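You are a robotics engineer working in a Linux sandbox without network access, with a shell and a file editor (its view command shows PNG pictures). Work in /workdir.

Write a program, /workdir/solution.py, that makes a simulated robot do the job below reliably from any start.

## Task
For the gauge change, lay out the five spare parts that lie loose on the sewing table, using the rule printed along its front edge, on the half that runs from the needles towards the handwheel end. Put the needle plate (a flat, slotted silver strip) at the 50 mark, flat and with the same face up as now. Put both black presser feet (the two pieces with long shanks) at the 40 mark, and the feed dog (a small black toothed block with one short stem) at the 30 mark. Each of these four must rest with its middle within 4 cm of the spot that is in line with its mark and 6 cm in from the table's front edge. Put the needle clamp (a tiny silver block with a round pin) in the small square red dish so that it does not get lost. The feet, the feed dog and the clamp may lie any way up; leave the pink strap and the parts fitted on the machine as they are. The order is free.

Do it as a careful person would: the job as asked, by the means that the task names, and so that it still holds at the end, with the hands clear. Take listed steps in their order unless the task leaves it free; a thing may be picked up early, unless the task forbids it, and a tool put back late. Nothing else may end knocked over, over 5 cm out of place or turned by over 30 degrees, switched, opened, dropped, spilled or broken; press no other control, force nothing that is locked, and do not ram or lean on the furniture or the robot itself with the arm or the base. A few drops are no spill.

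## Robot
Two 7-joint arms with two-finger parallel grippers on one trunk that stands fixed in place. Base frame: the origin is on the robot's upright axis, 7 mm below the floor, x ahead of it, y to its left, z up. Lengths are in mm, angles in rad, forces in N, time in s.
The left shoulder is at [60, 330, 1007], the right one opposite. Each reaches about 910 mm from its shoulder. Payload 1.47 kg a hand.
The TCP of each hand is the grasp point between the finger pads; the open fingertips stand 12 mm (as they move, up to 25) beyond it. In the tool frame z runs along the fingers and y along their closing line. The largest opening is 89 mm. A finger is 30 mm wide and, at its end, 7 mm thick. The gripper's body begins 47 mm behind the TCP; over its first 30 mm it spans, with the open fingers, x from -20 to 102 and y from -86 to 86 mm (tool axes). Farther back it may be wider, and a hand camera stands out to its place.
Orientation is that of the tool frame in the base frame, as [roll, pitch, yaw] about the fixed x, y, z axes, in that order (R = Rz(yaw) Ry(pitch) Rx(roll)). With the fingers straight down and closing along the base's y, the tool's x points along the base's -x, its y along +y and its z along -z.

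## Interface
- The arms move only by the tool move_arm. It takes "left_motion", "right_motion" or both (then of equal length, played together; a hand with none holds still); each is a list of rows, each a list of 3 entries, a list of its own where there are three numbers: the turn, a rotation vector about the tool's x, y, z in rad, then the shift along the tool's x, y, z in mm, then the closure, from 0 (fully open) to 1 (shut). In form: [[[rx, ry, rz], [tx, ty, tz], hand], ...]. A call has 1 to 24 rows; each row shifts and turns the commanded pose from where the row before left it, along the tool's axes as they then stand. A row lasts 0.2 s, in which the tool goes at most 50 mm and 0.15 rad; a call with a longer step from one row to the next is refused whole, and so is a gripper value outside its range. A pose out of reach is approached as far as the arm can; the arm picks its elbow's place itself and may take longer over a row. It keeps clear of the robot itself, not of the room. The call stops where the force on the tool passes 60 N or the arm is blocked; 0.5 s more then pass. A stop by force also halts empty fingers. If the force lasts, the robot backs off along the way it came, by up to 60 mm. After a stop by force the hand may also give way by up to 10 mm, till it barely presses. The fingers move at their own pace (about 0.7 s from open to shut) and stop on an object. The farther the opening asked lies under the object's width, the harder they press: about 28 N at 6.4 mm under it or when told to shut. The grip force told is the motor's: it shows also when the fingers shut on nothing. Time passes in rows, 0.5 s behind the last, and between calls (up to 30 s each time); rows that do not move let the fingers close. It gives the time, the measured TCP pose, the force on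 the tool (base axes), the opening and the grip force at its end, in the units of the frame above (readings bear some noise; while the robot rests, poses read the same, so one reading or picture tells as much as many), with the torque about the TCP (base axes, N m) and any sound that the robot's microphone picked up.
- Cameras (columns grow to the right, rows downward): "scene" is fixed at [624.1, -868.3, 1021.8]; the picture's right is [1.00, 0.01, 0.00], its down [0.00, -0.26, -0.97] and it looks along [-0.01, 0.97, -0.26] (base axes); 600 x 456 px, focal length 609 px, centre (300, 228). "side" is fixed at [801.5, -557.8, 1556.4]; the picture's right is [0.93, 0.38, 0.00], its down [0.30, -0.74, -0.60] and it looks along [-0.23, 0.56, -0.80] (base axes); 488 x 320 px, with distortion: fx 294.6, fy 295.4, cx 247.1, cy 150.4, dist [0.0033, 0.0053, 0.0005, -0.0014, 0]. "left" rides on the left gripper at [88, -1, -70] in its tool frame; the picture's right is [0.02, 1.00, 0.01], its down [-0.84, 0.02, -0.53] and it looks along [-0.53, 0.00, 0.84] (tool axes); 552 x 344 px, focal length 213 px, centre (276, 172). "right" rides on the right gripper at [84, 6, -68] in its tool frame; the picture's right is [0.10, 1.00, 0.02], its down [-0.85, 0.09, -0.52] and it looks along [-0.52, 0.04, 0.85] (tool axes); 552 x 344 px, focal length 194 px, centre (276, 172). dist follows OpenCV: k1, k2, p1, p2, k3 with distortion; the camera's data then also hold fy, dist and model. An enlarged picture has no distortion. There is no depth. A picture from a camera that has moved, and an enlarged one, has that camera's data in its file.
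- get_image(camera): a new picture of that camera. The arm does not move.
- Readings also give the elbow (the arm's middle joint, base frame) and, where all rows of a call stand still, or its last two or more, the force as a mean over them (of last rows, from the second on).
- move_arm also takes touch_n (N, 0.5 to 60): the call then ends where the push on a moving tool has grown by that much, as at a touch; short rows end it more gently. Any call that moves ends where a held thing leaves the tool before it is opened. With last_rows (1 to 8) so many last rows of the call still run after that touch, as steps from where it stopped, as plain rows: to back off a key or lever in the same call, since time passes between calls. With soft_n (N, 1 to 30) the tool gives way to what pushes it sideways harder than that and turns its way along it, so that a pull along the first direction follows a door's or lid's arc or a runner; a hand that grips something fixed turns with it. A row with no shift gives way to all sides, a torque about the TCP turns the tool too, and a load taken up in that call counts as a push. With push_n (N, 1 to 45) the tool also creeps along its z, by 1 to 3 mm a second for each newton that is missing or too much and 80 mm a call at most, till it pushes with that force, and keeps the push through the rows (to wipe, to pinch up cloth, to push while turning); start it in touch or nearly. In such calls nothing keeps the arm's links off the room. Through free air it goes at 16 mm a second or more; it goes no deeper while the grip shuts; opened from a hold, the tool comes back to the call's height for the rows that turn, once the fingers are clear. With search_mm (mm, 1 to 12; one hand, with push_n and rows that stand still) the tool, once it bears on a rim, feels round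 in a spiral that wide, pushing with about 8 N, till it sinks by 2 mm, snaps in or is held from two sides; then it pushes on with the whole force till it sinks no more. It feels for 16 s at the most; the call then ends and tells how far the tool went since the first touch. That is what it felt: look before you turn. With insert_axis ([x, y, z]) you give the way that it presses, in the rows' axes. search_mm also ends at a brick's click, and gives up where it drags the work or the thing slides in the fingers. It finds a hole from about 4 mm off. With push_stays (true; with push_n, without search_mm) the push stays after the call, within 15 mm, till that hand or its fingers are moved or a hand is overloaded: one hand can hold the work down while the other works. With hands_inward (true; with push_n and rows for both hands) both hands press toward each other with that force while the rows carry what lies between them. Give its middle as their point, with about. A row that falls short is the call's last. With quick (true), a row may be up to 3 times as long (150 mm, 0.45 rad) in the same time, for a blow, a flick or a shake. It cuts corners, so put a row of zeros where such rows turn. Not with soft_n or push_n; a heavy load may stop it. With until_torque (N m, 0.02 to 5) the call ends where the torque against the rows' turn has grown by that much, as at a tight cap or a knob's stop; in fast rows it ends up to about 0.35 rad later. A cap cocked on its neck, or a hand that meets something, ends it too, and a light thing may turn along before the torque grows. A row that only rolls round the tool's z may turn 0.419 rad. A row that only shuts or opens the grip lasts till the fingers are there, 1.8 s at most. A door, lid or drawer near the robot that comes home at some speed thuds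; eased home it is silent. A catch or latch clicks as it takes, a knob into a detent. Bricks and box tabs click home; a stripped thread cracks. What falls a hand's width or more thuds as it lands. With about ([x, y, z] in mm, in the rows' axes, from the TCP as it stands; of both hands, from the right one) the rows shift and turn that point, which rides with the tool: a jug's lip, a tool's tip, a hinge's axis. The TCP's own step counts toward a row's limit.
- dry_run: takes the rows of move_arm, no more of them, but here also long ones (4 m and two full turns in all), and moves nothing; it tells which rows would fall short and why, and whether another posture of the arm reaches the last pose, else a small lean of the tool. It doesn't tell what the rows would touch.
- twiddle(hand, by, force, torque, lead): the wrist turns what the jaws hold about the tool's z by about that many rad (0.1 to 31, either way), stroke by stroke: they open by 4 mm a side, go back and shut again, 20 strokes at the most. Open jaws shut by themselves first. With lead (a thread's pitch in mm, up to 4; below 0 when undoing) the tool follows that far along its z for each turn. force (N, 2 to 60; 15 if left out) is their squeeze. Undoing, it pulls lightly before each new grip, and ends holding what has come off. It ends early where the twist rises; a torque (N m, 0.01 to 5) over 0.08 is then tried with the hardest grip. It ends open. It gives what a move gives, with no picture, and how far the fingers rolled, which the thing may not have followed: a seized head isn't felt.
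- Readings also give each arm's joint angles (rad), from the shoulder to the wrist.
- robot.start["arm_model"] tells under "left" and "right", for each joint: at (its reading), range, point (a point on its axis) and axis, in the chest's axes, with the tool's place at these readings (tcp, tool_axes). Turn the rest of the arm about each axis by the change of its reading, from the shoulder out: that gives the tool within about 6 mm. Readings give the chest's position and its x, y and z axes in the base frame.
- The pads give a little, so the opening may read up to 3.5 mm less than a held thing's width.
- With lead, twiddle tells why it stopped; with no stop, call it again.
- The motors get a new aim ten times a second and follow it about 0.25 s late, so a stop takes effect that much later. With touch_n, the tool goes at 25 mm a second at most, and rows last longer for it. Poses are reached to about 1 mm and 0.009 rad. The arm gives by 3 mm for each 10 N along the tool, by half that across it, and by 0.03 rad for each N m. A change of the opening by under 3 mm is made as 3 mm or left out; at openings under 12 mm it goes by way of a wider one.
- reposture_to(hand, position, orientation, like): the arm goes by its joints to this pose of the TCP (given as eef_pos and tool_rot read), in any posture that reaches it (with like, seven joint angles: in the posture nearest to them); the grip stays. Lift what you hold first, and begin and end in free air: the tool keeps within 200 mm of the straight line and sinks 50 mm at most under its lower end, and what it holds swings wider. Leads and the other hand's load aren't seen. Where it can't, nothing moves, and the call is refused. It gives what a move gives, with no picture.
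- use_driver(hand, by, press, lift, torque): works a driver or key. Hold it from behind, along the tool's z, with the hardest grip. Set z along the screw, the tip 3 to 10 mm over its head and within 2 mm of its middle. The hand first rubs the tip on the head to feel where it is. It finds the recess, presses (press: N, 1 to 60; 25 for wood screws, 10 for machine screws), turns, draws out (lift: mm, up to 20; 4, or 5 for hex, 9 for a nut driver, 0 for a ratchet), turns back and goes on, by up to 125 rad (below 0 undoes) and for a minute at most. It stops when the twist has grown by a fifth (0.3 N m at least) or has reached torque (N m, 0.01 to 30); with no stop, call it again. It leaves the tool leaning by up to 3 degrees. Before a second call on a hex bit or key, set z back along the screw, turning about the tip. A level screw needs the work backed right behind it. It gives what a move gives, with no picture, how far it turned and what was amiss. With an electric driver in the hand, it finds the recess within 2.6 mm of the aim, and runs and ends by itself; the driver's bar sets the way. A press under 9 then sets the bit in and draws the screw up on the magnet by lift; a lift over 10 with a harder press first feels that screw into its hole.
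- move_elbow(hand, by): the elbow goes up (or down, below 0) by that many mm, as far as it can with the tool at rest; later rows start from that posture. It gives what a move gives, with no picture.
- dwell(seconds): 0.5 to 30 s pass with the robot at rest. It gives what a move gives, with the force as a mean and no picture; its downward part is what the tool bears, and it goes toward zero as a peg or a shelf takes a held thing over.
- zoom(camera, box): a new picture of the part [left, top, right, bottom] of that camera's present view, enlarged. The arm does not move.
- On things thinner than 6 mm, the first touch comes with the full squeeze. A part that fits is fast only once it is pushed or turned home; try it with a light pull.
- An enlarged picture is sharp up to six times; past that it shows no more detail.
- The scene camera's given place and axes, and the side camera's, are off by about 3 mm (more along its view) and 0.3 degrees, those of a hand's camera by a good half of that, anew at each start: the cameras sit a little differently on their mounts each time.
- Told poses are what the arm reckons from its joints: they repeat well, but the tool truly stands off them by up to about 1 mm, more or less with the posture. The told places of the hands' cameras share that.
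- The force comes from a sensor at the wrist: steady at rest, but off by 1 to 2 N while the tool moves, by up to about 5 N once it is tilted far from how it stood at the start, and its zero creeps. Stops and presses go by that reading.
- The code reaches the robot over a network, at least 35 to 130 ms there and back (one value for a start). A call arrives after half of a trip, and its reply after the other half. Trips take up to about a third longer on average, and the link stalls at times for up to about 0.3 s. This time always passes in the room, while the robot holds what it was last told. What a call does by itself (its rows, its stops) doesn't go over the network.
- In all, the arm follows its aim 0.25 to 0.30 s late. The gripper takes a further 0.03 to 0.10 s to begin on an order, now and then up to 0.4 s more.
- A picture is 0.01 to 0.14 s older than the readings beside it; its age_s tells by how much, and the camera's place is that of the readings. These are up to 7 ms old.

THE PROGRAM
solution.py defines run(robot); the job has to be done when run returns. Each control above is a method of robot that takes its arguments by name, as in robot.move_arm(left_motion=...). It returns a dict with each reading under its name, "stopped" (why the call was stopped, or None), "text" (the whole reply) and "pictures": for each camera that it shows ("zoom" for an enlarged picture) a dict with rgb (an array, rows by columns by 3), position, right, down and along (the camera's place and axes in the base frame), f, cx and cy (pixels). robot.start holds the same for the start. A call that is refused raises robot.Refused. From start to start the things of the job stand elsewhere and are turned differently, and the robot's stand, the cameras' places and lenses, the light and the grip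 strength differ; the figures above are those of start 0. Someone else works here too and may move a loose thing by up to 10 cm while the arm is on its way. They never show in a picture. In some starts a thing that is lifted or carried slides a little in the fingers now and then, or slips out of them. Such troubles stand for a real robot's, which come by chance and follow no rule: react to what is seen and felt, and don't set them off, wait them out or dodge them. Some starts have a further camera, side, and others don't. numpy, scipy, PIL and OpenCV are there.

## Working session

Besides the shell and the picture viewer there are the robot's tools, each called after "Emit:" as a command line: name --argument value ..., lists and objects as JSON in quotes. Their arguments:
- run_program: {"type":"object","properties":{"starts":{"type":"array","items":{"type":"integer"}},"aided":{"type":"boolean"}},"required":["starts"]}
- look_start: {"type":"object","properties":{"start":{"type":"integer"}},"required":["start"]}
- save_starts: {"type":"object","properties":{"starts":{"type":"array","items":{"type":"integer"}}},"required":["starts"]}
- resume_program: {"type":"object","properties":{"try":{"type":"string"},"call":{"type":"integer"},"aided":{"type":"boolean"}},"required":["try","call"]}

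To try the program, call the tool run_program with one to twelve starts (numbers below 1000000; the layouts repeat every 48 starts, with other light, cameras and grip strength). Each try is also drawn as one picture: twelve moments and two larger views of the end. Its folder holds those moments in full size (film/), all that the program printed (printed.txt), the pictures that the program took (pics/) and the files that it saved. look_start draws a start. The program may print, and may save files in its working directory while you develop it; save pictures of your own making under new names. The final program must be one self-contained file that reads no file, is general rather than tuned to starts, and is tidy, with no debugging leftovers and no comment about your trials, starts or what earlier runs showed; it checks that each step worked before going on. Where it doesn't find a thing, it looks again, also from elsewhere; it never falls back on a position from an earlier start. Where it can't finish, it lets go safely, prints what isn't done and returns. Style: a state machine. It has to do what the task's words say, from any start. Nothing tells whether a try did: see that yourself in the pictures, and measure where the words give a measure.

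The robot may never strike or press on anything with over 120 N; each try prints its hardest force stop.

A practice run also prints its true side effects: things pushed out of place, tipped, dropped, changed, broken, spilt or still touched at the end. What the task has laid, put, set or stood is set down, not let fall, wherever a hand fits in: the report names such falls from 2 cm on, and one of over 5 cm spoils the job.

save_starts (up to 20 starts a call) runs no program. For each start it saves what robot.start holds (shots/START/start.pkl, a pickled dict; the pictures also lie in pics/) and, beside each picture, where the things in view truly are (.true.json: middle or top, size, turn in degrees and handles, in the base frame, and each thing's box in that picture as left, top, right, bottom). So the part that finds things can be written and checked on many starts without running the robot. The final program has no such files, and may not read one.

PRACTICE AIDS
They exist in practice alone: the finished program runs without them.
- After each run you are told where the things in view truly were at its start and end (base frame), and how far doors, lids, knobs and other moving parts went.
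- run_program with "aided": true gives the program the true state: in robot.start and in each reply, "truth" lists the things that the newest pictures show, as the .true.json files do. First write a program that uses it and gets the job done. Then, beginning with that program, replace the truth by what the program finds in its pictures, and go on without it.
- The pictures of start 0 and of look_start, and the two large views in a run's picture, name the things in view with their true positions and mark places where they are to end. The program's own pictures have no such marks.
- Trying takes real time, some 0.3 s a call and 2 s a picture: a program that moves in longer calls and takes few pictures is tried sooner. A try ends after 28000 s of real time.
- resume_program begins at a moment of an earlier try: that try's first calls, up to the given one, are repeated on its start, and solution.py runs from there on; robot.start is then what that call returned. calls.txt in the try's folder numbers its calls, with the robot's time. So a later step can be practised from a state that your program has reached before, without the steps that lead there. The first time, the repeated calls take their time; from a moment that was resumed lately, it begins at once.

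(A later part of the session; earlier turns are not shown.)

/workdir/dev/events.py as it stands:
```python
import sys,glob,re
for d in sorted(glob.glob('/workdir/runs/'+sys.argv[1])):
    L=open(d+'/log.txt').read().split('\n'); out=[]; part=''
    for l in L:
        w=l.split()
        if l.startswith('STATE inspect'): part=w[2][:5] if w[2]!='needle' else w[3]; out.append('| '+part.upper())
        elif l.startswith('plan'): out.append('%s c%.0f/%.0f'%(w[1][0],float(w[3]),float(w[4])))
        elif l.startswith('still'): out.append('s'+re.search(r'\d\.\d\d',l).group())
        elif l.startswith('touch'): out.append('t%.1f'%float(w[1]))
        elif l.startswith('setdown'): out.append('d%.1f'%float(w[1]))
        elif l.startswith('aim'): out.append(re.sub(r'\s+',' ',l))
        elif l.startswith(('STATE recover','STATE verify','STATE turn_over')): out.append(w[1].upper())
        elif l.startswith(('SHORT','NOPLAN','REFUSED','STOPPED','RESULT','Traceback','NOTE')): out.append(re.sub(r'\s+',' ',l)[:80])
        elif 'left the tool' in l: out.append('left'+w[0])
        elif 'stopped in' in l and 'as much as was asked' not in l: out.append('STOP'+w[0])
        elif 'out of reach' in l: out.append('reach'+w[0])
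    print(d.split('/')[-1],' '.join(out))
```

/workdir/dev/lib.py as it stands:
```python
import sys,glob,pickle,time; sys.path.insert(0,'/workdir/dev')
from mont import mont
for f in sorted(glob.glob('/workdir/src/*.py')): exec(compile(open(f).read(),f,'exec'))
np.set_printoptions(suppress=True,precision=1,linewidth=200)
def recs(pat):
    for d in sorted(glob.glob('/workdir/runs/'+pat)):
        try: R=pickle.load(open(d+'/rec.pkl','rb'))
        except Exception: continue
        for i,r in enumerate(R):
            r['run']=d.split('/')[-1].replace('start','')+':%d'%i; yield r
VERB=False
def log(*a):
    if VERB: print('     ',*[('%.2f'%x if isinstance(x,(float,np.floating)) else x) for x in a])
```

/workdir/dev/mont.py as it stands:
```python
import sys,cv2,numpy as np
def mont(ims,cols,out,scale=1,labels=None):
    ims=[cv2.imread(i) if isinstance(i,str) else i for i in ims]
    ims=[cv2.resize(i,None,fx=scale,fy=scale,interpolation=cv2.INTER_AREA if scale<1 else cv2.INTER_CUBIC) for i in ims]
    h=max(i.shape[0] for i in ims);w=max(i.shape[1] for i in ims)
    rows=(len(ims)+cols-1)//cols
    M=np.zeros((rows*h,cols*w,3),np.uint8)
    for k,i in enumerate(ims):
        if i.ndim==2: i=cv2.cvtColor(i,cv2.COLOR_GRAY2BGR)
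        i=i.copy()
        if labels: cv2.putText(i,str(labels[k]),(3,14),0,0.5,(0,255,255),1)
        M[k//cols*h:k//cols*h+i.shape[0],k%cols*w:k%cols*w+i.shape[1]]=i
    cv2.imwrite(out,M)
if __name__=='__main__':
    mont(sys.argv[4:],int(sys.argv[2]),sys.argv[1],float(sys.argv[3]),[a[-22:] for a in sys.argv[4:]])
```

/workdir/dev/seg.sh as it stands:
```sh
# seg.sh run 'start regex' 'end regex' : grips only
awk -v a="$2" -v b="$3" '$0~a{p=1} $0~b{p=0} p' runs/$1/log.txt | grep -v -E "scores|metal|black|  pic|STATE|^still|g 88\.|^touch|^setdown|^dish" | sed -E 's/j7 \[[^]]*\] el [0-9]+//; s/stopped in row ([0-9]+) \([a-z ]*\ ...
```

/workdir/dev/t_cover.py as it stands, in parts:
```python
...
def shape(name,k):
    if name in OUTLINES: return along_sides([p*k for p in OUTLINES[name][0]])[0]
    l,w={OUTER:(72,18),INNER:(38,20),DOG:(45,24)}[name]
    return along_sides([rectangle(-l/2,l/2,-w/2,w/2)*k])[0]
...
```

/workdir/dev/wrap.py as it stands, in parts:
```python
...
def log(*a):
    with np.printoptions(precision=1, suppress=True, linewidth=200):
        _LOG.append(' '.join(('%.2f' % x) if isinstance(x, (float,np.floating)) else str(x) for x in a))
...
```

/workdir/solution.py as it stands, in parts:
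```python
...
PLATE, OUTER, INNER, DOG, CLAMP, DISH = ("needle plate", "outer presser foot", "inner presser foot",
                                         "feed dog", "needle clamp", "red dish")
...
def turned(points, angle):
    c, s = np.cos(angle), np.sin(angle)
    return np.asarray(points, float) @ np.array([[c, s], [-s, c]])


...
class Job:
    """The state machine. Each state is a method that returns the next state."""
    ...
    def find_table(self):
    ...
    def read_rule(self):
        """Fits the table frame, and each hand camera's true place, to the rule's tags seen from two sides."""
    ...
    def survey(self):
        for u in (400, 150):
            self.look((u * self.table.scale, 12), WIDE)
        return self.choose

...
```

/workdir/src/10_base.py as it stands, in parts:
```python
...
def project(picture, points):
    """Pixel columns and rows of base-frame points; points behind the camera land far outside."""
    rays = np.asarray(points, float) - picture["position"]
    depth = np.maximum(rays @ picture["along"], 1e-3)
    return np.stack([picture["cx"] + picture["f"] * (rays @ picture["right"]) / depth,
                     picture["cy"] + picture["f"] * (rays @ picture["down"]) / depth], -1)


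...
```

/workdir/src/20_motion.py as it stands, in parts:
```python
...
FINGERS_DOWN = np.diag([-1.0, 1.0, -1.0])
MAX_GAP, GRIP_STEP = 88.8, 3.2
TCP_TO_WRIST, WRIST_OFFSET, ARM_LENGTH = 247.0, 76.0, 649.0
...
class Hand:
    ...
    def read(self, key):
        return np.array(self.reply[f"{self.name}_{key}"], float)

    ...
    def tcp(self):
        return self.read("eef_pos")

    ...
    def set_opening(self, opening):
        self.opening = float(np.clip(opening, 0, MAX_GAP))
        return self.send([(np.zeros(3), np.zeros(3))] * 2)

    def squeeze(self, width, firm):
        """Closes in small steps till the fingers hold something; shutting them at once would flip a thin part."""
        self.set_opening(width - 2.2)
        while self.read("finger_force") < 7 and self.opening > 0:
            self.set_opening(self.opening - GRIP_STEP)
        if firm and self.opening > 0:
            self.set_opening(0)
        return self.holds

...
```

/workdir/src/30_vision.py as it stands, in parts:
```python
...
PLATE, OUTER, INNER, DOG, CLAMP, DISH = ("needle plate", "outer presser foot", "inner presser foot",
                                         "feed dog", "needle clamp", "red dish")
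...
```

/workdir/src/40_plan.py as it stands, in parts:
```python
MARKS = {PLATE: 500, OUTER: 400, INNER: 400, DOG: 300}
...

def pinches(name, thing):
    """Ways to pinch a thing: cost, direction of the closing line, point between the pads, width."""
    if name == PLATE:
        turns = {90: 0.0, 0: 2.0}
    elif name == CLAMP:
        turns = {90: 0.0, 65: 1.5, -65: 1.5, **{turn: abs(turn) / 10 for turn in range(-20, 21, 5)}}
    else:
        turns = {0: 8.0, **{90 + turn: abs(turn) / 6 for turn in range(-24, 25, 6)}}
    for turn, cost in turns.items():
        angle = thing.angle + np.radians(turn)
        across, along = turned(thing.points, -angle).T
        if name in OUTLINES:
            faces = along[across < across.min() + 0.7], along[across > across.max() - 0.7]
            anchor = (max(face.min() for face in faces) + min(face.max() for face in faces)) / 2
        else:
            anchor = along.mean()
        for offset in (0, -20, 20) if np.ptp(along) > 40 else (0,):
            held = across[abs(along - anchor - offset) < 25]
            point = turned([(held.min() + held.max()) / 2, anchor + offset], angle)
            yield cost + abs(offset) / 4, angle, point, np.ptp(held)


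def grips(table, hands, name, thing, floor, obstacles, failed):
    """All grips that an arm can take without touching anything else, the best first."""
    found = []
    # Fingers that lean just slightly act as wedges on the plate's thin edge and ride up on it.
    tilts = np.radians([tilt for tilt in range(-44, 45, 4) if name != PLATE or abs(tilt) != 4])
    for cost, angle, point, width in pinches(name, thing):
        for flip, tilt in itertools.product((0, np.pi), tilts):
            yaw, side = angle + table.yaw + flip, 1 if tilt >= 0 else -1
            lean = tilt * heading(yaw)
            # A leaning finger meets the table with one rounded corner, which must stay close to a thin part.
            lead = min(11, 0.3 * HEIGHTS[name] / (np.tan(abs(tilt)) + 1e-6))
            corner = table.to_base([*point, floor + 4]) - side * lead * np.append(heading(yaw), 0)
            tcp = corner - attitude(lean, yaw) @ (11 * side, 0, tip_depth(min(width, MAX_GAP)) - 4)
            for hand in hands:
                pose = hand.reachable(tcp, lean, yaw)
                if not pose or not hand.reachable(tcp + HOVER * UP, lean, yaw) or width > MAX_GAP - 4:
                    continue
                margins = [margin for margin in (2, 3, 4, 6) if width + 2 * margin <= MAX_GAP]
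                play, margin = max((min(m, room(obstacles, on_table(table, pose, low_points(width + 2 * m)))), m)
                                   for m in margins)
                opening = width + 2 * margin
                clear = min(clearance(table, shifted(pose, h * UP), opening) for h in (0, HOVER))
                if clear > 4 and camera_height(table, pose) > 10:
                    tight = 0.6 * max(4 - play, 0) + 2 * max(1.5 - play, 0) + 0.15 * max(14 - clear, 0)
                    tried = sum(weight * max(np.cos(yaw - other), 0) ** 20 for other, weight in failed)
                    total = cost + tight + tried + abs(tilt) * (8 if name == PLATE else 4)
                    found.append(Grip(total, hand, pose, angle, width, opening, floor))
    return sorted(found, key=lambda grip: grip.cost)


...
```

```bash
cd /workdir && cat > /tmp/d.py <<'E'
exec(open('/workdir/dev/lib.py').read())
ims=[];labs=[]
for pat in ('014_start25','014_start21','014_start24'):
  for r in recs(pat):
    t=r['truth'].get('three eighths feed dog')
    if r['tag']!='approach' and not (r['tag']=='look' and r['part']==DOG and len(ims)<3): continue
    pic=r['pic']; p=project(pic,t['centre']); d=np.linalg.norm(pic['position']-t['centre']); h=int(32*pic['f']/d)
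    H,W=pic['rgb'].shape[:2]
    if not(h*.6<p[0]<W-h*.6 and h*.6<p[1]<H-h*.6): continue
    im=np.pad(pic['rgb'],((h,h),(h,h),(0,0)))[int(p[1]):int(p[1])+2*h,int(p[0]):int(p[0])+2*h]
    im=(255*(im/255.)**0.55).astype(np.uint8)
    ims.append(cv2.resize(im,(400,400),interpolation=cv2.INTER_CUBIC)[...,::-1]); labs.append(r['run']+r['tag'][:3])
mont(ims[:8],4,'/tmp/m.png',1,labs)
E
python3 /tmp/d.py
```

```text
(no output)
```

View /tmp/m.png

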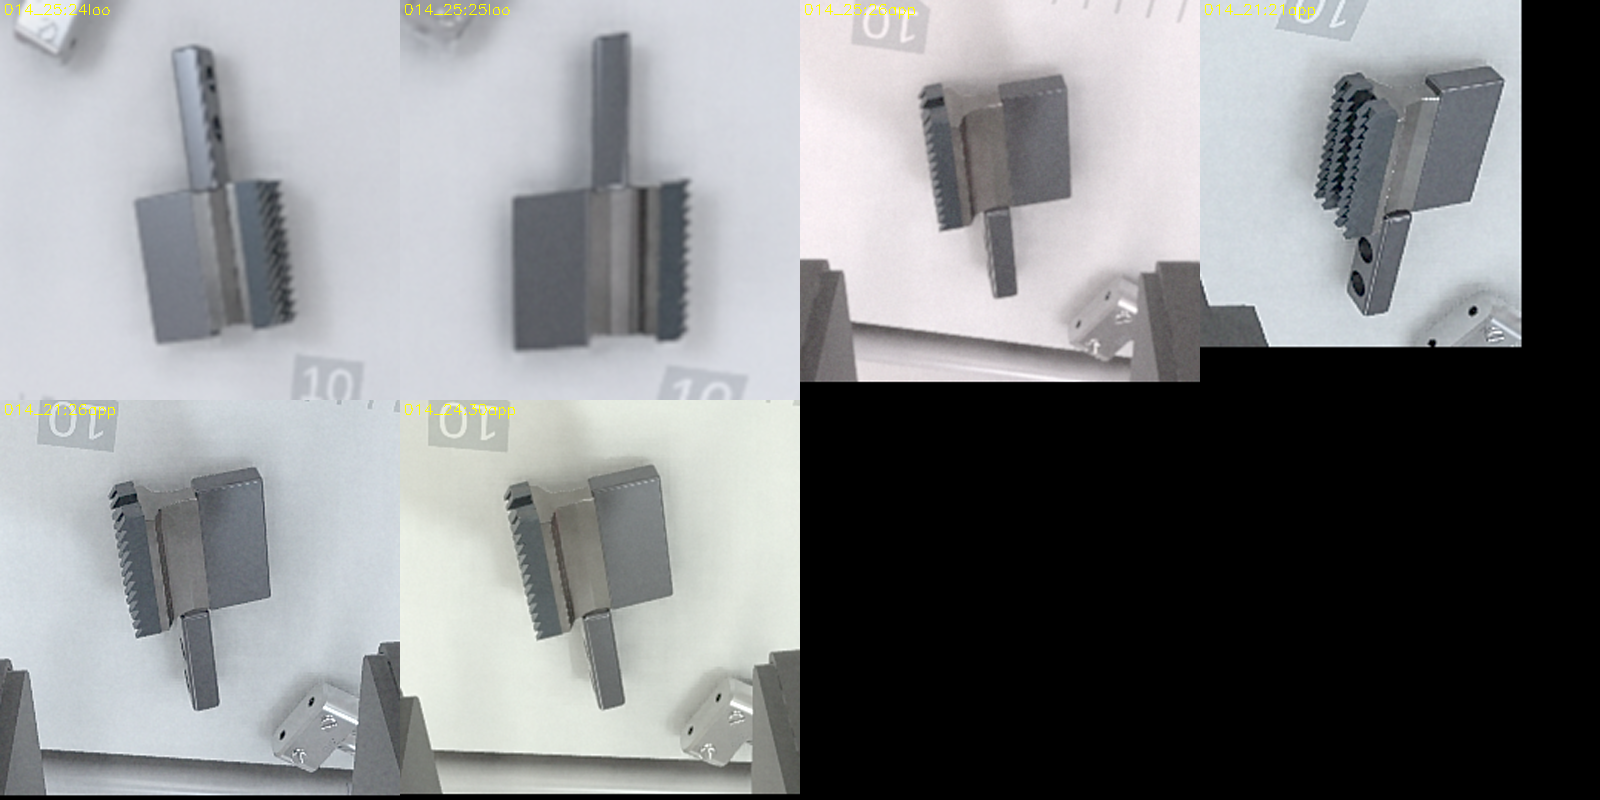

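```bash
cd /workdir && sh dev/seg.sh 014_start18 'STATE inspect outer' 'STATE inspect inner' | head -18; sh dev/seg.sh 014_start17 'STATE inspect needle plate' 'STATE inspect outer' | head -9;  sh dev/seg.sh 014_start16 'STATE grasp needle clamp' 'STATE verify' | head -12; sh dev/seg.sh 014_start22 'STATE inspect needle plate' 'STATE inspect outer' | grep -E "TRUE|plan"
```

```text
found {'outer pr': [142.0, 30.0]}
plan left cost 0.56 0.56 turn 90.00 yaw 4.50 -15.50 lean [8.  0.6] [ 7.7 -2.1] w 37.83 49.83 to [353.6 -12. ] lift 26.35
   #55 118s l 24  [646.0, 118.7, 812.6] F [-0.1, 0.3, 0.5] g 50.00 0.10  
   #56 119s l 4  [665.8, 89.3, 799.4] F [0.1, 0.3, 0.1] g 50.00 0.00  
   #58 123s l 21  [665.4, 90.5, 753.1] F [0.3, 0.4, 0.6] g 50.00 0.00  T16
   #59 124s l 3  [665.3, 90.1, 755.1] F [0.3, 0.1, 0.1] g 50.00 0.10  
   #60 125s l 2  [665.3, 90.1, 755.1] F [0.4, 0.0, 0.2] g 36.00 0.10  
     TRUE outer presser foot [141.  42.   4.] -> [137.  41.   5.] yaw -76.00 tilt 76
     TRUE inner presser foot [140.  23.  11.] -> [138.  20.  11.] yaw -75.00 tilt 75
   #61 126s l 2  [665.3, 90.1, 755.2] F [0.3, 0.3, 0.2] g 31.20 8.90  LEFT2
   #62 127s l 2  [665.3, 90.1, 755.2] F [0.4, 0.2, 0.3] g 30.80 24.40  
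     TRUE outer presser foot [137.  41.   5.] -> [137.  64.  16.] yaw -76.00 tilt 76
     TRUE inner presser foot [138.  20.  11.] -> [139.  17.   4.] yaw -78.00 tilt 100
   #63 131s l 14  [689.0, 91.8, 766.3] F [0.0, 0.1, -0.3] g 30.80 25.00  
     TRUE outer presser foot [137.  64.  16.] -> [353.  -0.  12.] yaw -96.00 tilt 76
   #64 135s l 19  [646.1, -122.5, 763.0] F [0.2, 0.2, -0.2] g 30.80 24.70  
     TRUE outer presser foot [353.  -0.  12.] -> [353.   1.   5.] yaw -96.00 tilt 76
   #65 137s l 14  [646.9, -123.4, 755.2] F [0.0, 0.1, 0.4] g 30.80 24.40  T8
found {'needle p': [210.0, -30.0]}
plan right cost 0.00 0.00 turn 90.00 yaw 166.77 76.77 lean [-0.  0.] [0. 0.] w 21.96 33.96 to [522.7   0. ] lift 8.00
   #36 75s r 6  [618.3, -100.5, 858.4] F [-0.2, -0.2, 0.2] g 33.80 0.10  
     TRUE ghths needle plate [211. -29.   1.] -> [265.  -3.   1.] yaw -111.00 tilt 0
   #38 79s r 21  [618.6, -101.7, 815.2] F [0.0, -0.2, 0.8] g 33.80 0.20  T16
   #39 80s r 2  [618.6, -102.0, 815.7] F [0.1, -1.2, 1.7] g 20.10 0.70  
   #40 81s r 2  [618.6, -101.3, 815.7] F [0.0, 0.2, 2.7] g 16.00 0.00  
   #41 82s r 2  [618.5, -101.6, 815.6] F [-0.1, -0.6, 0.8] g 13.70 0.10  
   #42 84s r 2  [618.6, -101.4, 815.6] F [0.0, -0.3, 2.3] g 10.60 0.60  
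   #131 278s l 21  [741.8, 151.1, 754.4] F [-0.3, 0.5, 0.4] g 26.80 0.10  T14
     TRUE ghths needle clamp [42. 42.  3.] -> [39. 44.  3.] yaw -14.00 tilt 95
   #132 279s l 2  [742.2, 150.0, 756.5] F [-0.7, -0.7, 2.6] g 20.90 0.00  LEFT2
   #133 280s l 2  [742.0, 150.0, 756.5] F [-0.6, 0.2, -0.1] g 17.60 0.00  
   #134 282s l 2  [742.0, 150.3, 756.5] F [-0.5, 0.5, -0.1] g 14.70 0.60  
   #135 283s l 2  [742.0, 150.2, 756.7] F [-0.3, 0.2, 0.3] g 10.80 0.10  
   #136 285s l 2  [741.8, 150.0, 756.9] F [-0.5, 0.5, 0.3] g 8.40 1.00  
   #137 286s l 2  [741.8, 150.0, 757.0] F [-0.4, 0.3, 0.0] g 8.40 18.90  
   #138 287s l 2  [741.8, 150.0, 756.9] F [-0.5, 0.4, -0.2] g 8.40 18.50  
     TRUE ghths needle clamp [38. 45.  3.] -> [37. 46.  7.] yaw -7.00 tilt 91
   #139 289s l 6  [742.4, 151.4, 761.1] F [-0.6, 0.3, -0.3] g 8.40 17.90  
     TRUE ghths needle clamp [37. 46.  7.] -> [-237.    6.   19.] yaw 23.00 tilt 91
plan right cost 4.86 4.86 turn 0.00 yaw 354.41 344.41 lean [ 8.  -0.8] [ 7.7 -2.1] w 67.86 73.86 to [522.   0.] lift 8.00
     TRUE ghths needle plate [225.  45.   3.] -> [226.  45.  10.] yaw -6.00 tilt 1
     TRUE ghths needle plate [226.  45.  10.] -> [307.  33.   3.] yaw -8.00 tilt 0
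plan right cost 3.25 3.25 turn 0.00 yaw 351.31 341.31 lean [ 7.9 -1.2] [ 7.6 -2.6] w 67.86 79.86 to [522.   0.] lift 8.00
     TRUE ghths needle plate [307.  33.   3.] -> [327. -38.   3.] yaw -2.00 tilt 0
plan right cost 0.00 0.00 turn 90.00 yaw 87.65 87.65 lean [0. 0.] [0. 0.] w 21.92 33.92 to [522.   0.] lift 8.00
     TRUE ghths needle plate [327. -38.   3.] -> [327. -39.  12.] yaw -3.00 tilt 0
     TRUE ghths needle plate [327. -39.  12.] -> [523.   2.   3.] yaw -2.00 tilt 0
```

```bash
cd /workdir && python3 - <<'E'
p='src/20_motion.py'; s=open(p).read()
s=s.replace('''        self.set_opening(width - 2.2)
        while self.read("finger_force") < 7 and self.opening > 0:
            self.set_opening(self.opening - GRIP_STEP)
''','''        highest, opening = self.tcp[2] + RIDE_UP, width - 2.2
        while self.read("finger_force") < 7 and self.opening > 0:
            self.set_opening(opening)
            opening -= GRIP_STEP
            if self.tcp[2] > highest:
                return False
''')
s=s.replace('''shutting them at once would flip a thin part."""''','''shutting them at once would flip a thin part.

        It gives up when a finger climbs onto the part, where it could get wedged.
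        """''')
s=s.replace("MAX_GAP, GRIP_STEP = 88.8, 3.2","MAX_GAP, GRIP_STEP, RIDE_UP = 88.8, 3.2, 3.0")
open(p,'w').write(s)
p='src/40_plan.py'; s=open(p).read()
a=s.index('def pinches'); b=s.index('def grips')
s=s[:a]+'''def pinches(name, thing):
    """Ways to pinch a thing: cost, direction of the closing line, point between the pads, width."""
    if name == PLATE:
        turns = {90: 0.0, 0: 2.0}
    elif name == CLAMP:
        turns = {90: 0.0, 65: 1.5, -65: 1.5, **{turn: abs(turn) / 10 for turn in range(-20, 21, 5)}}
    elif name == DOG:
        # Crosswise the block is a wedge; it holds better from end to end or by its stem.
        turns = {0: 0.0, 10: 1.0, -10: 1.0, 90: 7.0, 75: 8.0, -75: 8.0}
        along, across = turned(thing.points, -thing.angle).T
        stem = across[along > along.max() - 12]
        point = turned([along.max() - 1, (stem.min() + stem.max()) / 2], thing.angle)
        yield 1.5, thing.angle + np.pi / 2, point, np.ptp(stem)
    else:
        turns = {0: 8.0, **{90 + turn: abs(turn) / 6 for turn in range(-24, 25, 6)}}
'''+s[s.index('    for turn, cost in turns.items():'):]
open(p,'w').write(s)
E
cat > dev/exp_dog.py <<'E'

def run(robot):
    global pinches
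    job = Job(robot); job.find_table(); job.read_rule(); job.survey()
    job.tries[CLAMP] = 99; job.tries[DOG] = 99
    state = job.choose
    while state != job.verify: state = state()
    orig = pinches
    for n in range(8):
        MARKS[DOG] = (300, 150, 240, 120)[n % 4]
        want = (1.5,) if (n + robot.start['left_eef_pos'][0] // 1) % 2 < 1 else (0.0, 1.0)
        pinches = lambda name, thing: [(p[0] + 20 * (p[0] not in want), *p[1:]) for p in orig(name, thing)]
        job.tries[DOG] = 0; log('NOTE', want)
        state = job.choose
        while state not in (job.verify, job.withdraw): state = state()
E
cat src/*.py dev/exp_dog.py dev/wrap.py > solution.py
```

```text
(no output)
```

Emit:
run_program --starts '[25,23,9]' --aided true

```text
start 25: the program ran to its end; ended at 556 s after 277 calls; force stops 0; side effects: none; picture: runs/015_start25/film.png
truly, at the start (base frame, mm): three eighths needle plate middle [627.0, -30.0, 707.0], turned 11.0 degrees; 50 cm mark of the table rule top [663.0, -291.0, 706.0], turned -90.0 degrees; three eighths outer presser foot middle [704.0, 35.0, 713.0], turned -88.0 degrees; 40 cm mark of the table rule top [663.0, -198.0, 706.0], turned -90.0 degrees; three eighths inner presser foot middle [685.0, 35.0, 720.0], turned -92.0 degrees; three eighths feed dog middle [676.0, 102.0, 710.0], turned -83.0 degrees; 30 cm mark of the table rule top [663.0, -105.0, 706.0], turned -90.0 degrees; three eighths needle clamp middle [704.0, 132.0, 709.0], turned -24.0 degrees; screw dish top [798.0, 329.0, 710.0], turned 166.0 degrees; bobbin winder lever middle [801.0, -157.0, 916.0], turned to 0.0 degrees (shut 0.0, open 25.0); reverse lever middle [759.0, -186.0, 769.0], turned to -0.0 degrees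 (shut 0.0, open 24.0); handwheel middle [804.0, -228.0, 854.0], turned to 0.0 degrees (shut 0.0, open 360.0); winder spindle middle [804.0, -133.0, 914.0], turned to 0.0 degrees (shut 0.0, open 360.0); thread take-up link middle [766.0, 150.0, 880.0], turned to 0.0 degrees (shut 0.0, open 52.0); stitch length dial middle [744.0, -99.0, 753.0], turned to 0.0 degrees (shut -192.0, open 135.0); left tension knob middle [748.0, 196.0, 810.0], turned to 0.0 degrees (shut -120.0, open 120.0)
truly, at the end (base frame, mm): three eighths needle plate middle [665.0, -291.0, 707.0], turned 11.0 degrees; 50 cm mark of the table rule top [663.0, -291.0, 706.0], turned -90.0 degrees; three eighths outer presser foot middle [668.0, -209.0, 713.0], turned -81.0 degrees; 40 cm mark of the table rule top [663.0, -198.0, 706.0], turned -90.0 degrees; three eighths inner presser foot middle [666.0, -175.0, 713.0], turned 172.0 degrees; three eighths feed dog middle [659.0, 53.0, 710.0], turned -125.0 degrees; 30 cm mark of the table rule top [663.0, -105.0, 706.0], turned -90.0 degrees; three eighths needle clamp middle [704.0, 132.0, 709.0], turned -24.0 degrees; screw dish top [798.0, 329.0, 710.0], turned 166.0 degrees; three eighths left needle screw middle [697.0, 127.0, 712.0], turned to 180.0 degrees (shut 0.0, open 180.0); three eighths right needle screw middle [705.0, 123.0, 712.0], turned to 180.0 degrees (shut 0.0, open 180.0); right tension knob middle [748.0, 162.0, 817.0], turned to 0.0 degrees (shut -120.0, open 120.0); stitch key middle [756.0, 118.0, 830.0], slid to -0.0 (shut 0.0, open 3.0); lamp key middle [756.0, 98.0, 830.0], slid to -0.0 (shut 0.0, open 3.0); left tension knob middle [748.0, 196.0, 810.0], turned to 0.0 degrees (shut -120.0, open 120.0); thread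 take-up link middle [766.0, 150.0, 880.0], turned to 0.0 degrees (shut 0.0, open 52.0)
truly, parts that move: bobbin winder lever turns from 0 (shut) to 25 (open) degrees: 0 at the start, 0 to 0 on the way, 0 at the end; reverse lever turns from 0 (shut) to 24 (open) degrees: -0 at the start, -0 to -0 on the way, -0 at the end; handwheel turns from 0 (shut) to 360 (open) degrees: 0 at the start, 0 to 0 on the way, 0 at the end; winder spindle turns from 0 (shut) to 360 (open) degrees: 0 at the start, 0 to 0 on the way, 0 at the end; thread take-up link turns from 0 (shut) to 52 (open) degrees: 0 at the start, 0 to 0 on the way, 0 at the end; stitch length dial turns from -192 (shut) to 135 (open) degrees: 0 at the start, 0 to 0 on the way, 0 at the end; left tension knob turns from -120 (shut) to 120 (open) degrees: 0 at the start, 0 to 0 on the way, 0 at the end; speed knob turns from -70 (shut) to 70 (open) degrees: 0 at the start, 0 to 0 on the way, 0 at the end

start 23: the program ran to its end; ended at 552 s after 285 calls; force stops 0; side effects: none; picture: runs/015_start23/film.png
truly, at the start (base frame, mm): three eighths needle plate middle [718.0, -92.0, 710.0], turned -71.0 degrees; 50 cm mark of the table rule top [707.0, -323.0, 709.0], turned -94.0 degrees; three eighths outer presser foot middle [770.0, 0.0, 717.0], turned -93.0 degrees; 40 cm mark of the table rule top [713.0, -230.0, 709.0], turned -94.0 degrees; three eighths inner presser foot middle [751.0, 2.0, 723.0], turned -96.0 degrees; three eighths feed dog middle [747.0, 69.0, 713.0], turned -87.0 degrees; 30 cm mark of the table rule top [720.0, -137.0, 709.0], turned -94.0 degrees; three eighths needle clamp middle [778.0, 97.0, 712.0], turned -28.0 degrees; screw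 dish top [818.0, 360.0, 713.0], turned 75.0 degrees; bobbin winder lever middle [854.0, -199.0, 920.0], turned to 0.0 degrees (shut 0.0, open 25.0); right tension knob middle [823.0, 124.0, 821.0], turned to 0.0 degrees (shut -120.0, open 120.0); left tension knob middle [826.0, 157.0, 813.0], turned to 0.0 degrees (shut -120.0, open 120.0); thread take-up link middle [841.0, 110.0, 884.0], turned to 0.0 degrees (shut 0.0, open 52.0); handwheel middle [852.0, -269.0, 858.0], turned to 0.0 degrees (shut 0.0, open 360.0); winder spindle middle [859.0, -175.0, 918.0], turned to 0.0 degrees (shut 0.0, open 360.0); stitch key middle [829.0, 79.0, 834.0], slid to -0.0 (shut 0.0, open 3.0)
truly, at the end (base frame, mm): three eighths needle plate middle [701.0, -316.0, 710.0], turned -11.0 degrees; 50 cm mark of the table rule top [707.0, -323.0, 709.0], turned -94.0 degrees; three eighths outer presser foot middle [717.0, -246.0, 717.0], turned -81.0 degrees; 40 cm mark of the table rule top [713.0, -230.0, 709.0], turned -94.0 degrees; three eighths inner presser foot middle [715.0, -210.0, 716.0], turned -165.0 degrees; three eighths feed dog middle [719.0, 11.0, 713.0], turned -51.0 degrees; 30 cm mark of the table rule top [720.0, -137.0, 709.0], turned -94.0 degrees; three eighths needle clamp middle [778.0, 97.0, 712.0], turned -28.0 degrees; screw dish top [818.0, 360.0, 713.0], turned 75.0 degrees; three eighths left needle screw middle [770.0, 92.0, 715.0], turned to 180.0 degrees (shut 0.0, open 180.0); three eighths right needle screw middle [778.0, 88.0, 715.0], turned to 180.0 degrees (shut 0.0, open 180.0); lamp key middle [827.0, 59.0, 834.0], slid to -0.0 (shut 0.0, open 3.0); stitch key middle [829.0, 79.0, 834.0], slid to -0.0 (shut 0.0, open 3.0); right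 tension knob middle [823.0, 124.0, 821.0], turned to 0.0 degrees (shut -120.0, open 120.0); left tension knob middle [826.0, 157.0, 813.0], turned to 0.0 degrees (shut -120.0, open 120.0); thread take-up link middle [841.0, 110.0, 884.0], turned to 0.0 degrees (shut 0.0, open 52.0)
truly, parts that move: bobbin winder lever turns from 0 (shut) to 25 (open) degrees: 0 at the start, 0 to 0 on the way, 0 at the end; right tension knob turns from -120 (shut) to 120 (open) degrees: 0 at the start, 0 to 0 on the way, 0 at the end; left tension knob turns from -120 (shut) to 120 (open) degrees: 0 at the start, 0 to 0 on the way, 0 at the end; thread take-up link turns from 0 (shut) to 52 (open) degrees: 0 at the start, 0 to 0 on the way, 0 at the end; handwheel turns from 0 (shut) to 360 (open) degrees: 0 at the start, 0 to 0 on the way, 0 at the end; winder spindle turns from 0 (shut) to 360 (open) degrees: 0 at the start, 0 to 0 on the way, 0 at the end; stitch key slides from 0 (shut) to 3 (open) mm: -0 at the start, -0 to -0 on the way, -0 at the end; reverse lever turns from 0 (shut) to 24 (open) degrees: -0 at the start, -0 to -0 on the way, -0 at the end

start 9: the program ran to its end; ended at 630 s after 304 calls; force stops 0; side effects: none; picture: runs/015_start9/film.png
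truly, at the start (base frame, mm): three eighths needle plate middle [701.0, 24.0, 704.0], turned 62.0 degrees; 50 cm mark of the table rule top [726.0, -224.0, 702.0], turned -85.0 degrees; three eighths outer presser foot middle [741.0, 101.0, 710.0], turned -84.0 degrees; 40 cm mark of the table rule top [719.0, -132.0, 702.0], turned -85.0 degrees; three eighths inner presser foot middle [721.0, 101.0, 717.0], turned -87.0 degrees; three eighths feed dog middle [708.0, 166.0, 706.0], turned -79.0 degrees; 30 cm mark of the table rule top [711.0, -40.0, 702.0], turned -85.0 degrees; three eighths needle clamp middle [734.0, 198.0, 706.0], turned -19.0 degrees; screw dish top [742.0, 551.0, 706.0], turned -121.0 degrees; thread take-up link middle [794.0, 220.0, 875.0], turned to 0.0 degrees (shut 0.0, open 52.0); right tension knob middle [774.0, 231.0, 813.0], turned to 0.0 degrees (shut -120.0, open 120.0); left tension knob middle [772.0, 264.0, 806.0], turned to 0.0 degrees (shut -120.0, open 120.0); bobbin winder lever middle [852.0, -81.0, 911.0], turned to 0.0 degrees (shut 0.0, open 25.0); winder spindle middle [853.0, -57.0, 909.0], turned to 0.0 degrees (shut 0.0, open 360.0); three eighths presser foot sole middle [717.0, 101.0, 715.0], turned to 27.0 degrees (shut -4.0, open 27.0); reverse lever middle [813.0, -112.0, 766.0], turned to -0.0 degrees (shut 0.0, open 24.0)
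truly, at the end (base frame, mm): three eighths needle plate middle [727.0, -224.0, 704.0], turned 62.0 degrees; 50 cm mark of the table rule top [726.0, -224.0, 702.0], turned -85.0 degrees; three eighths outer presser foot middle [724.0, -145.0, 710.0], turned -87.0 degrees; 40 cm mark of the table rule top [719.0, -132.0, 702.0], turned -85.0 degrees; three eighths inner presser foot middle [724.0, -106.0, 710.0], turned -129.0 degrees; three eighths feed dog middle [700.0, 125.0, 706.0], turned 24.0 degrees; 30 cm mark of the table rule top [711.0, -40.0, 702.0], turned -85.0 degrees; three eighths needle clamp middle [734.0, 198.0, 706.0], turned -19.0 degrees; screw dish top [742.0, 551.0, 706.0], turned -121.0 degrees; stitch length dial middle [791.0, -27.0, 749.0], turned to 0.0 degrees (shut -192.0, open 135.0); three eighths left needle screw middle [727.0, 192.0, 709.0], turned to 180.0 degrees (shut 0.0, open 180.0); three eighths right needle screw middle [735.0, 189.0, 709.0], turned to 180.0 degrees (shut 0.0, open 180.0); right tension knob middle [774.0, 231.0, 813.0], turned to 0.0 degrees (shut -120.0, open 120.0); thread take-up link middle [794.0, 220.0, 875.0], turned to 0.0 degrees (shut 0.0, open 52.0); three eighths presser foot sole middle [701.0, -145.0, 715.0], turned to 26.2 degrees (shut -4.0, open 27.0); left tension knob middle [772.0, 264.0, 806.0], turned to 0.0 degrees (shut -120.0, open 120.0)
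truly, parts that move: thread take-up link turns from 0 (shut) to 52 (open) degrees: 0 at the start, 0 to 0 on the way, 0 at the end; right tension knob turns from -120 (shut) to 120 (open) degrees: 0 at the start, 0 to 0 on the way, 0 at the end; left tension knob turns from -120 (shut) to 120 (open) degrees: 0 at the start, 0 to 0 on the way, 0 at the end; bobbin winder lever turns from 0 (shut) to 25 (open) degrees: 0 at the start, 0 to 0 on the way, 0 at the end; winder spindle turns from 0 (shut) to 360 (open) degrees: 0 at the start, 0 to 0 on the way, 0 at the end; three eighths presser foot sole turns from -4 (shut) to 27 (open) degrees: 27 at the start, 26.2 to 27 on the way, 26.2 at the end; reverse lever turns from 0 (shut) to 24 (open) degrees: -0 at the start, -0 to -0 on the way, -0 at the end; stitch length dial turns from -192 (shut) to 135 (open) degrees: 0 at the start, 0 to 0 on the way, 0 at the end
```

```bash
cd /workdir && python3 dev/events.py '015*'; sh dev/seg.sh 015_start25 'STATE inspect feed' 'xxx' | grep -v found | head -44
```

```text
015_start23 r c2/2 s0.78 t-2.6 d-2.2 r c1/1 s1.15 t-1.2 d-0.9 r c1/1 s1.00 t-1.8 d-0.9 NOTE (0.0, 1.0) l c6/6 s1.37 t-1.1 left#107 d0.3 NOTE (1.5,) r c4/4 s0.98 t-0.7 d-1.2 NOTE (0.0, 1.0) l c1/1 s0.95 t-1.6 d-1.2 NOTE (1.5,) r c2/2 s1.12 t-1.5 d-1.2 NOTE (0.0, 1.0) l c1/1 SHORT [-1.1 -0.7 2.9] 0.44 [ 0. -0.4] s0.96 t-1.1 left#196 r c1/1 s0.92 t-2.1 d-1.6 NOTE (1.5,) r c2/2 s0.70 t-2.0 d0.6 NOTE (0.0, 1.0) l c1/1 s0.92 t-1.6 d-1.2 NOTE (1.5,) r c2/2 s1.12 t-1.6 d-1.2 RESULT BAD plate 9 outer 16 inner 20 dog 148 clamp 266 calls 285
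015_start25 r c0/0 s0.67 t2.5 d3.1 r c1/1 s0.97 t3.2 d4.1 r c1/1 s0.87 t3.2 d3.9 NOTE (1.5,) r c3/3 s1.09 t4.0 d4.5 NOTE (0.0, 1.0) l c4/4 s0.95 t3.9 left#120 left#123 l c6/6 s0.98 t4.5 left#139 d6.6 NOTE (1.5,) l c2/2 s1.01 t2.9 d3.5 NOTE (0.0, 1.0) r c0/0 s1.21 t2.7 d3.0 NOTE (1.5,) l c2/2 s0.79 t3.2 d3.5 NOTE (0.0, 1.0) r c0/0 s1.04 t2.6 d2.7 NOTE (1.5,) r c2/2 s1.04 t3.1 d3.6 NOTE (0.0, 1.0) r c1/1 s1.05 t2.7 d3.1 RESULT BAD plate 2 outer 12 inner 23 dog 158 clamp 218 calls 277
015_start9 r c2/2 s0.74 t-0.4 d-0.7 l c1/1 s1.12 t0.3 d1.0 r c0/0 s0.71 t-1.2 d-0.3 r c1/1 s1.05 t-0.1 d0.8 NOTE (1.5,) l c4/4 s0.96 t0.8 l c5/5 s0.97 t0.5 d0.7 NOTE (0.0, 1.0) r c4/4 SHORT [ 0.1 -1.3 3. ] 0.23 [-0.1 0.2] s1.15 t0.3 left#168 d1.7 NOTE (1.5,) SHORT [-2.8 -2.3 -0.5] -0.58 [-0.1 -0.2] l c3/3 s0.88 t0.0 d-0.2 NOTE (0.0, 1.0) l c0/0 s0.86 t-0.7 d-0.7 NOTE (1.5,) l c3/3 s0.84 t-0.1 d-0.1 NOTE (0.0, 1.0) l c1/1 s1.22 t-0.0 d0.5 NOTE (1.5,) l c2/2 s0.99 t-0.8 d-0.7 NOTE (0.0, 1.0) l c1/1 s1.13 t-0.5 d-0.0 RESULT BAD plate 1 outer 14 inner 26 dog 165 clamp 353 calls 304
```

```bash
cd /workdir && cat > dev/grips.py <<'E'
import sys,glob,re,numpy as np
# one line per grasp of a part
for d in sorted(glob.glob('/workdir/runs/'+sys.argv[1])):
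    L=open(d+'/log.txt').read().split('\n'); cur=None; rows=[]
    for l in L:
        if l.startswith('plan'):
            m=re.search(r'turn (\S+) .*?lean \[([^\]]*)\].* w (\S+) (\S+)',l); plan='%s turn %4.0f lean %2.0f w %.1f'%(l[5],float(m[1]),np.hypot(*map(float,m[2].split())),float(m[3]))
        elif l.startswith('still'): cur=[plan] if sys.argv[2] in l else None; z0=None; rows.append(cur) if cur else 0; last=None
        elif cur is not None:
            m=re.search(r'\[([^\]]*)\] F .* g (\S+) (\S+)',l)
            if l.startswith('touch'): z0=last; cur.append('t'+l.split()[1]+'/'+l.split()[2])
            elif m:
                last=float(m[1].split(',')[2])
                if z0 is not None:
                    if last-z0>30: cur=None
                    else: cur.append('%.0f/%.0f^%.1f'%(float(m[2]),float(m[3]),last-z0))
            elif 'TRUE' in l and z0: cur.append('T'+l.split()[-1])
    for r in rows: print(d.split('/')[-1].replace('start',''),*r)
E
python3 dev/grips.py '015*' feed
```

```text
015_23 l turn   10 lean 32 w 43.1 t-1.05/-2.59 40/0^1.1 T80 38/0^1.4 35/0^1.4 29/2^1.7 29/1^1.7 T80 23/0^1.8 22/2^1.7 22/17^1.7 22/27^1.7 T80 22/27^7.0 T79 22/27^6.7 T79 22/28^1.8 22/27^1.9 29/0^2.0
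015_23 r turn   90 lean 40 w 7.3 t-0.73/-2.59 6/0^-0.3 5/26^-0.3 5/26^-0.3 T91 5/26^6.0 T91 5/26^6.0 T91 5/26^-0.5 12/0^-0.2
015_23 l turn    0 lean 12 w 42.1 t-1.59/-2.59 54/0^2.0 42/18^2.1 42/28^2.1 T80 42/27^8.6 T80 42/27^8.2 T80 42/27^2.1 49/0^2.1
015_23 r turn   90 lean 12 w 5.9 t-1.53/-2.59 5/26^0.2 5/27^0.2 T90 5/27^6.5 T89 5/26^6.8 T90 5/27^0.3 12/0^0.3
015_23 l turn    0 lean 20 w 44.9 t-1.12/-2.59 57/0^1.9 43/0^1.9 42/16^2.1 42/27^2.1 T80 42/27^8.2 T81 0/22^10.7 8/0^10.7
015_23 r turn    0 lean 12 w 43.4 t-2.06/-2.59 55/0^2.1 42/3^2.1 42/16^2.2 42/27^2.2 T80 42/27^9.2 T80 42/27^9.7 T80 42/27^2.3 49/0^2.3
015_23 r turn   90 lean  8 w 7.6 t-2.02/-2.59 5/1^0.2 5/27^0.3 5/27^0.3 T90 5/26^7.4 T90 5/26^6.9 T90 5/26^2.5 5/27^2.6 12/0^2.6
015_23 l turn    0 lean 12 w 43.5 t-1.56/-2.59 55/0^2.1 42/0^2.1 42/18^2.1 42/27^2.2 T79 42/27^8.6 T79 42/27^8.8 T79 42/27^2.2 49/0^2.1
015_23 r turn   90 lean 12 w 5.9 t-1.63/-2.59 5/27^0.3 5/27^0.3 T90 5/27^7.0 T90 5/27^6.8 T90 5/26^0.4 12/0^0.0
015_25 r turn   90 lean 20 w 6.4 t3.95/2.48 5/27^0.4 5/27^0.4 T89 5/27^6.0 T89 5/26^5.4 T89 5/27^0.6 5/27^0.6 12/0^0.8
015_25 l turn   10 lean 24 w 42.4 t3.94/2.48 55/0^2.0 40/1^3.0 T80 37/0^3.9 33/0^4.0 31/1^4.0 T80 27/1^4.8 24/1^5.0 22/1^5.1 55/0^4.2
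015_25 l turn   10 lean 44 w 42.2 t4.51/2.48 55/0^1.9 T80 40/0^3.1 37/0^3.1 34/0^3.1 30/0^3.2 27/0^3.2 24/0^3.4 24/17^3.5 24/27^3.5 T79 24/27^7.6 T80 24/27^7.7 T80 24/27^3.6 24/27^3.8 30/0^3.7
015_25 l turn   90 lean  4 w 6.8 t2.91/2.48 5/27^0.4 5/26^0.4 T85 5/27^7.2 T85 5/27^7.6 T85 5/26^0.6 12/0^0.6
015_25 r turn    0 lean  0 w 42.5 t2.71/2.48 55/0^2.0 43/18^2.0 43/27^2.0 T79 43/27^9.0 T80 43/28^10.5 T79 43/28^2.0 49/0^2.0
015_25 l turn   90 lean  8 w 5.8 t3.25/2.48 5/27^0.4 5/27^0.4 T85 5/27^6.7 T85 5/26^8.0 T86 5/26^0.2 12/0^0.2
015_25 r turn    0 lean  0 w 42.5 t2.61/2.48 55/0^2.0 43/19^2.0 43/27^2.1 T79 43/27^9.7 T79 43/27^9.4 T80 43/27^1.8 50/0^1.9
015_25 r turn   90 lean  4 w 6.3 t3.14/2.48 5/26^0.3 5/26^0.3 T87 5/26^7.0 T87 5/27^7.6 T87 5/26^0.5 12/0^0.4
015_25 r turn    0 lean  0 w 42.7 t2.74/2.48 55/0^1.8 43/19^1.8 43/27^1.8 T80 43/27^9.4 T79 43/27^9.2 T80 43/27^2.1 50/0^2.1
015_9 l turn   90 lean 24 w 9.6 t0.76/-0.36 7/0^0.0 5/2^0.2 5/2^0.2 5/2^0.2 18/0^0.2
015_9 l turn   90 lean 24 w 8.6 t0.49/-0.36 7/0^0.0 5/3^0.1 4/3^0.1 4/3^0.1 T90 4/3^7.0 T90 4/3^6.0 T89 4/3^0.2 11/0^0.2
015_9 r turn  -10 lean 32 w 42.2 t0.35/-0.36 55/0^2.2 40/0^2.2 37/0^2.2 34/0^2.4 T80 30/0^2.6 28/0^2.7 24/0^2.8 22/2^2.8 22/21^2.8 22/21^2.8 T80 22/21^8.4 T80 22/20^8.5 T80 22/21^2.8 22/21^3.1 29/0^2.9
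015_9 l turn   90 lean  4 w 8.7 t0.02/-0.36 6/0^0.0 5/5^0.4 4/4^0.3 4/5^0.3 T90 4/5^7.3 T90 4/5^7.2 T89 5/5^-0.2 12/0^-0.2
015_9 l turn    0 lean  0 w 40.7 t-0.71/-0.36 53/0^1.9 42/5^1.7 42/21^1.8 42/21^1.8 T80 42/20^10.1 T80 42/21^9.8 T80 42/21^1.7 49/0^1.4
015_9 l turn   90 lean  0 w 8.2 t-0.14/-0.36 6/0^0.0 5/6^0.3 4/6^0.3 T90 4/6^6.8 T90 4/6^8.2 T89 5/5^0.0 12/0^0.0
015_9 l turn    0 lean 12 w 43.2 t-0.04/-0.36 55/0^2.4 43/3^2.4 43/20^2.5 43/20^2.5 T80 43/20^8.9 T80 43/20^9.6 T80 43/20^2.3 50/0^2.2
015_9 l turn   90 lean  0 w 6.8 t-0.78/-0.36 5/1^0.1 4/20^0.3 4/21^0.2 T91 4/21^8.1 T91 4/21^7.4 T90 4/21^0.1 11/0^0.1
015_9 l turn    0 lean  4 w 43.0 t-0.53/-0.36 55/0^1.9 43/3^1.9 42/20^2.0 42/20^2.0 T79 42/21^9.8 T80 42/21^10.3 T80 42/20^2.3 50/0^2.3
```

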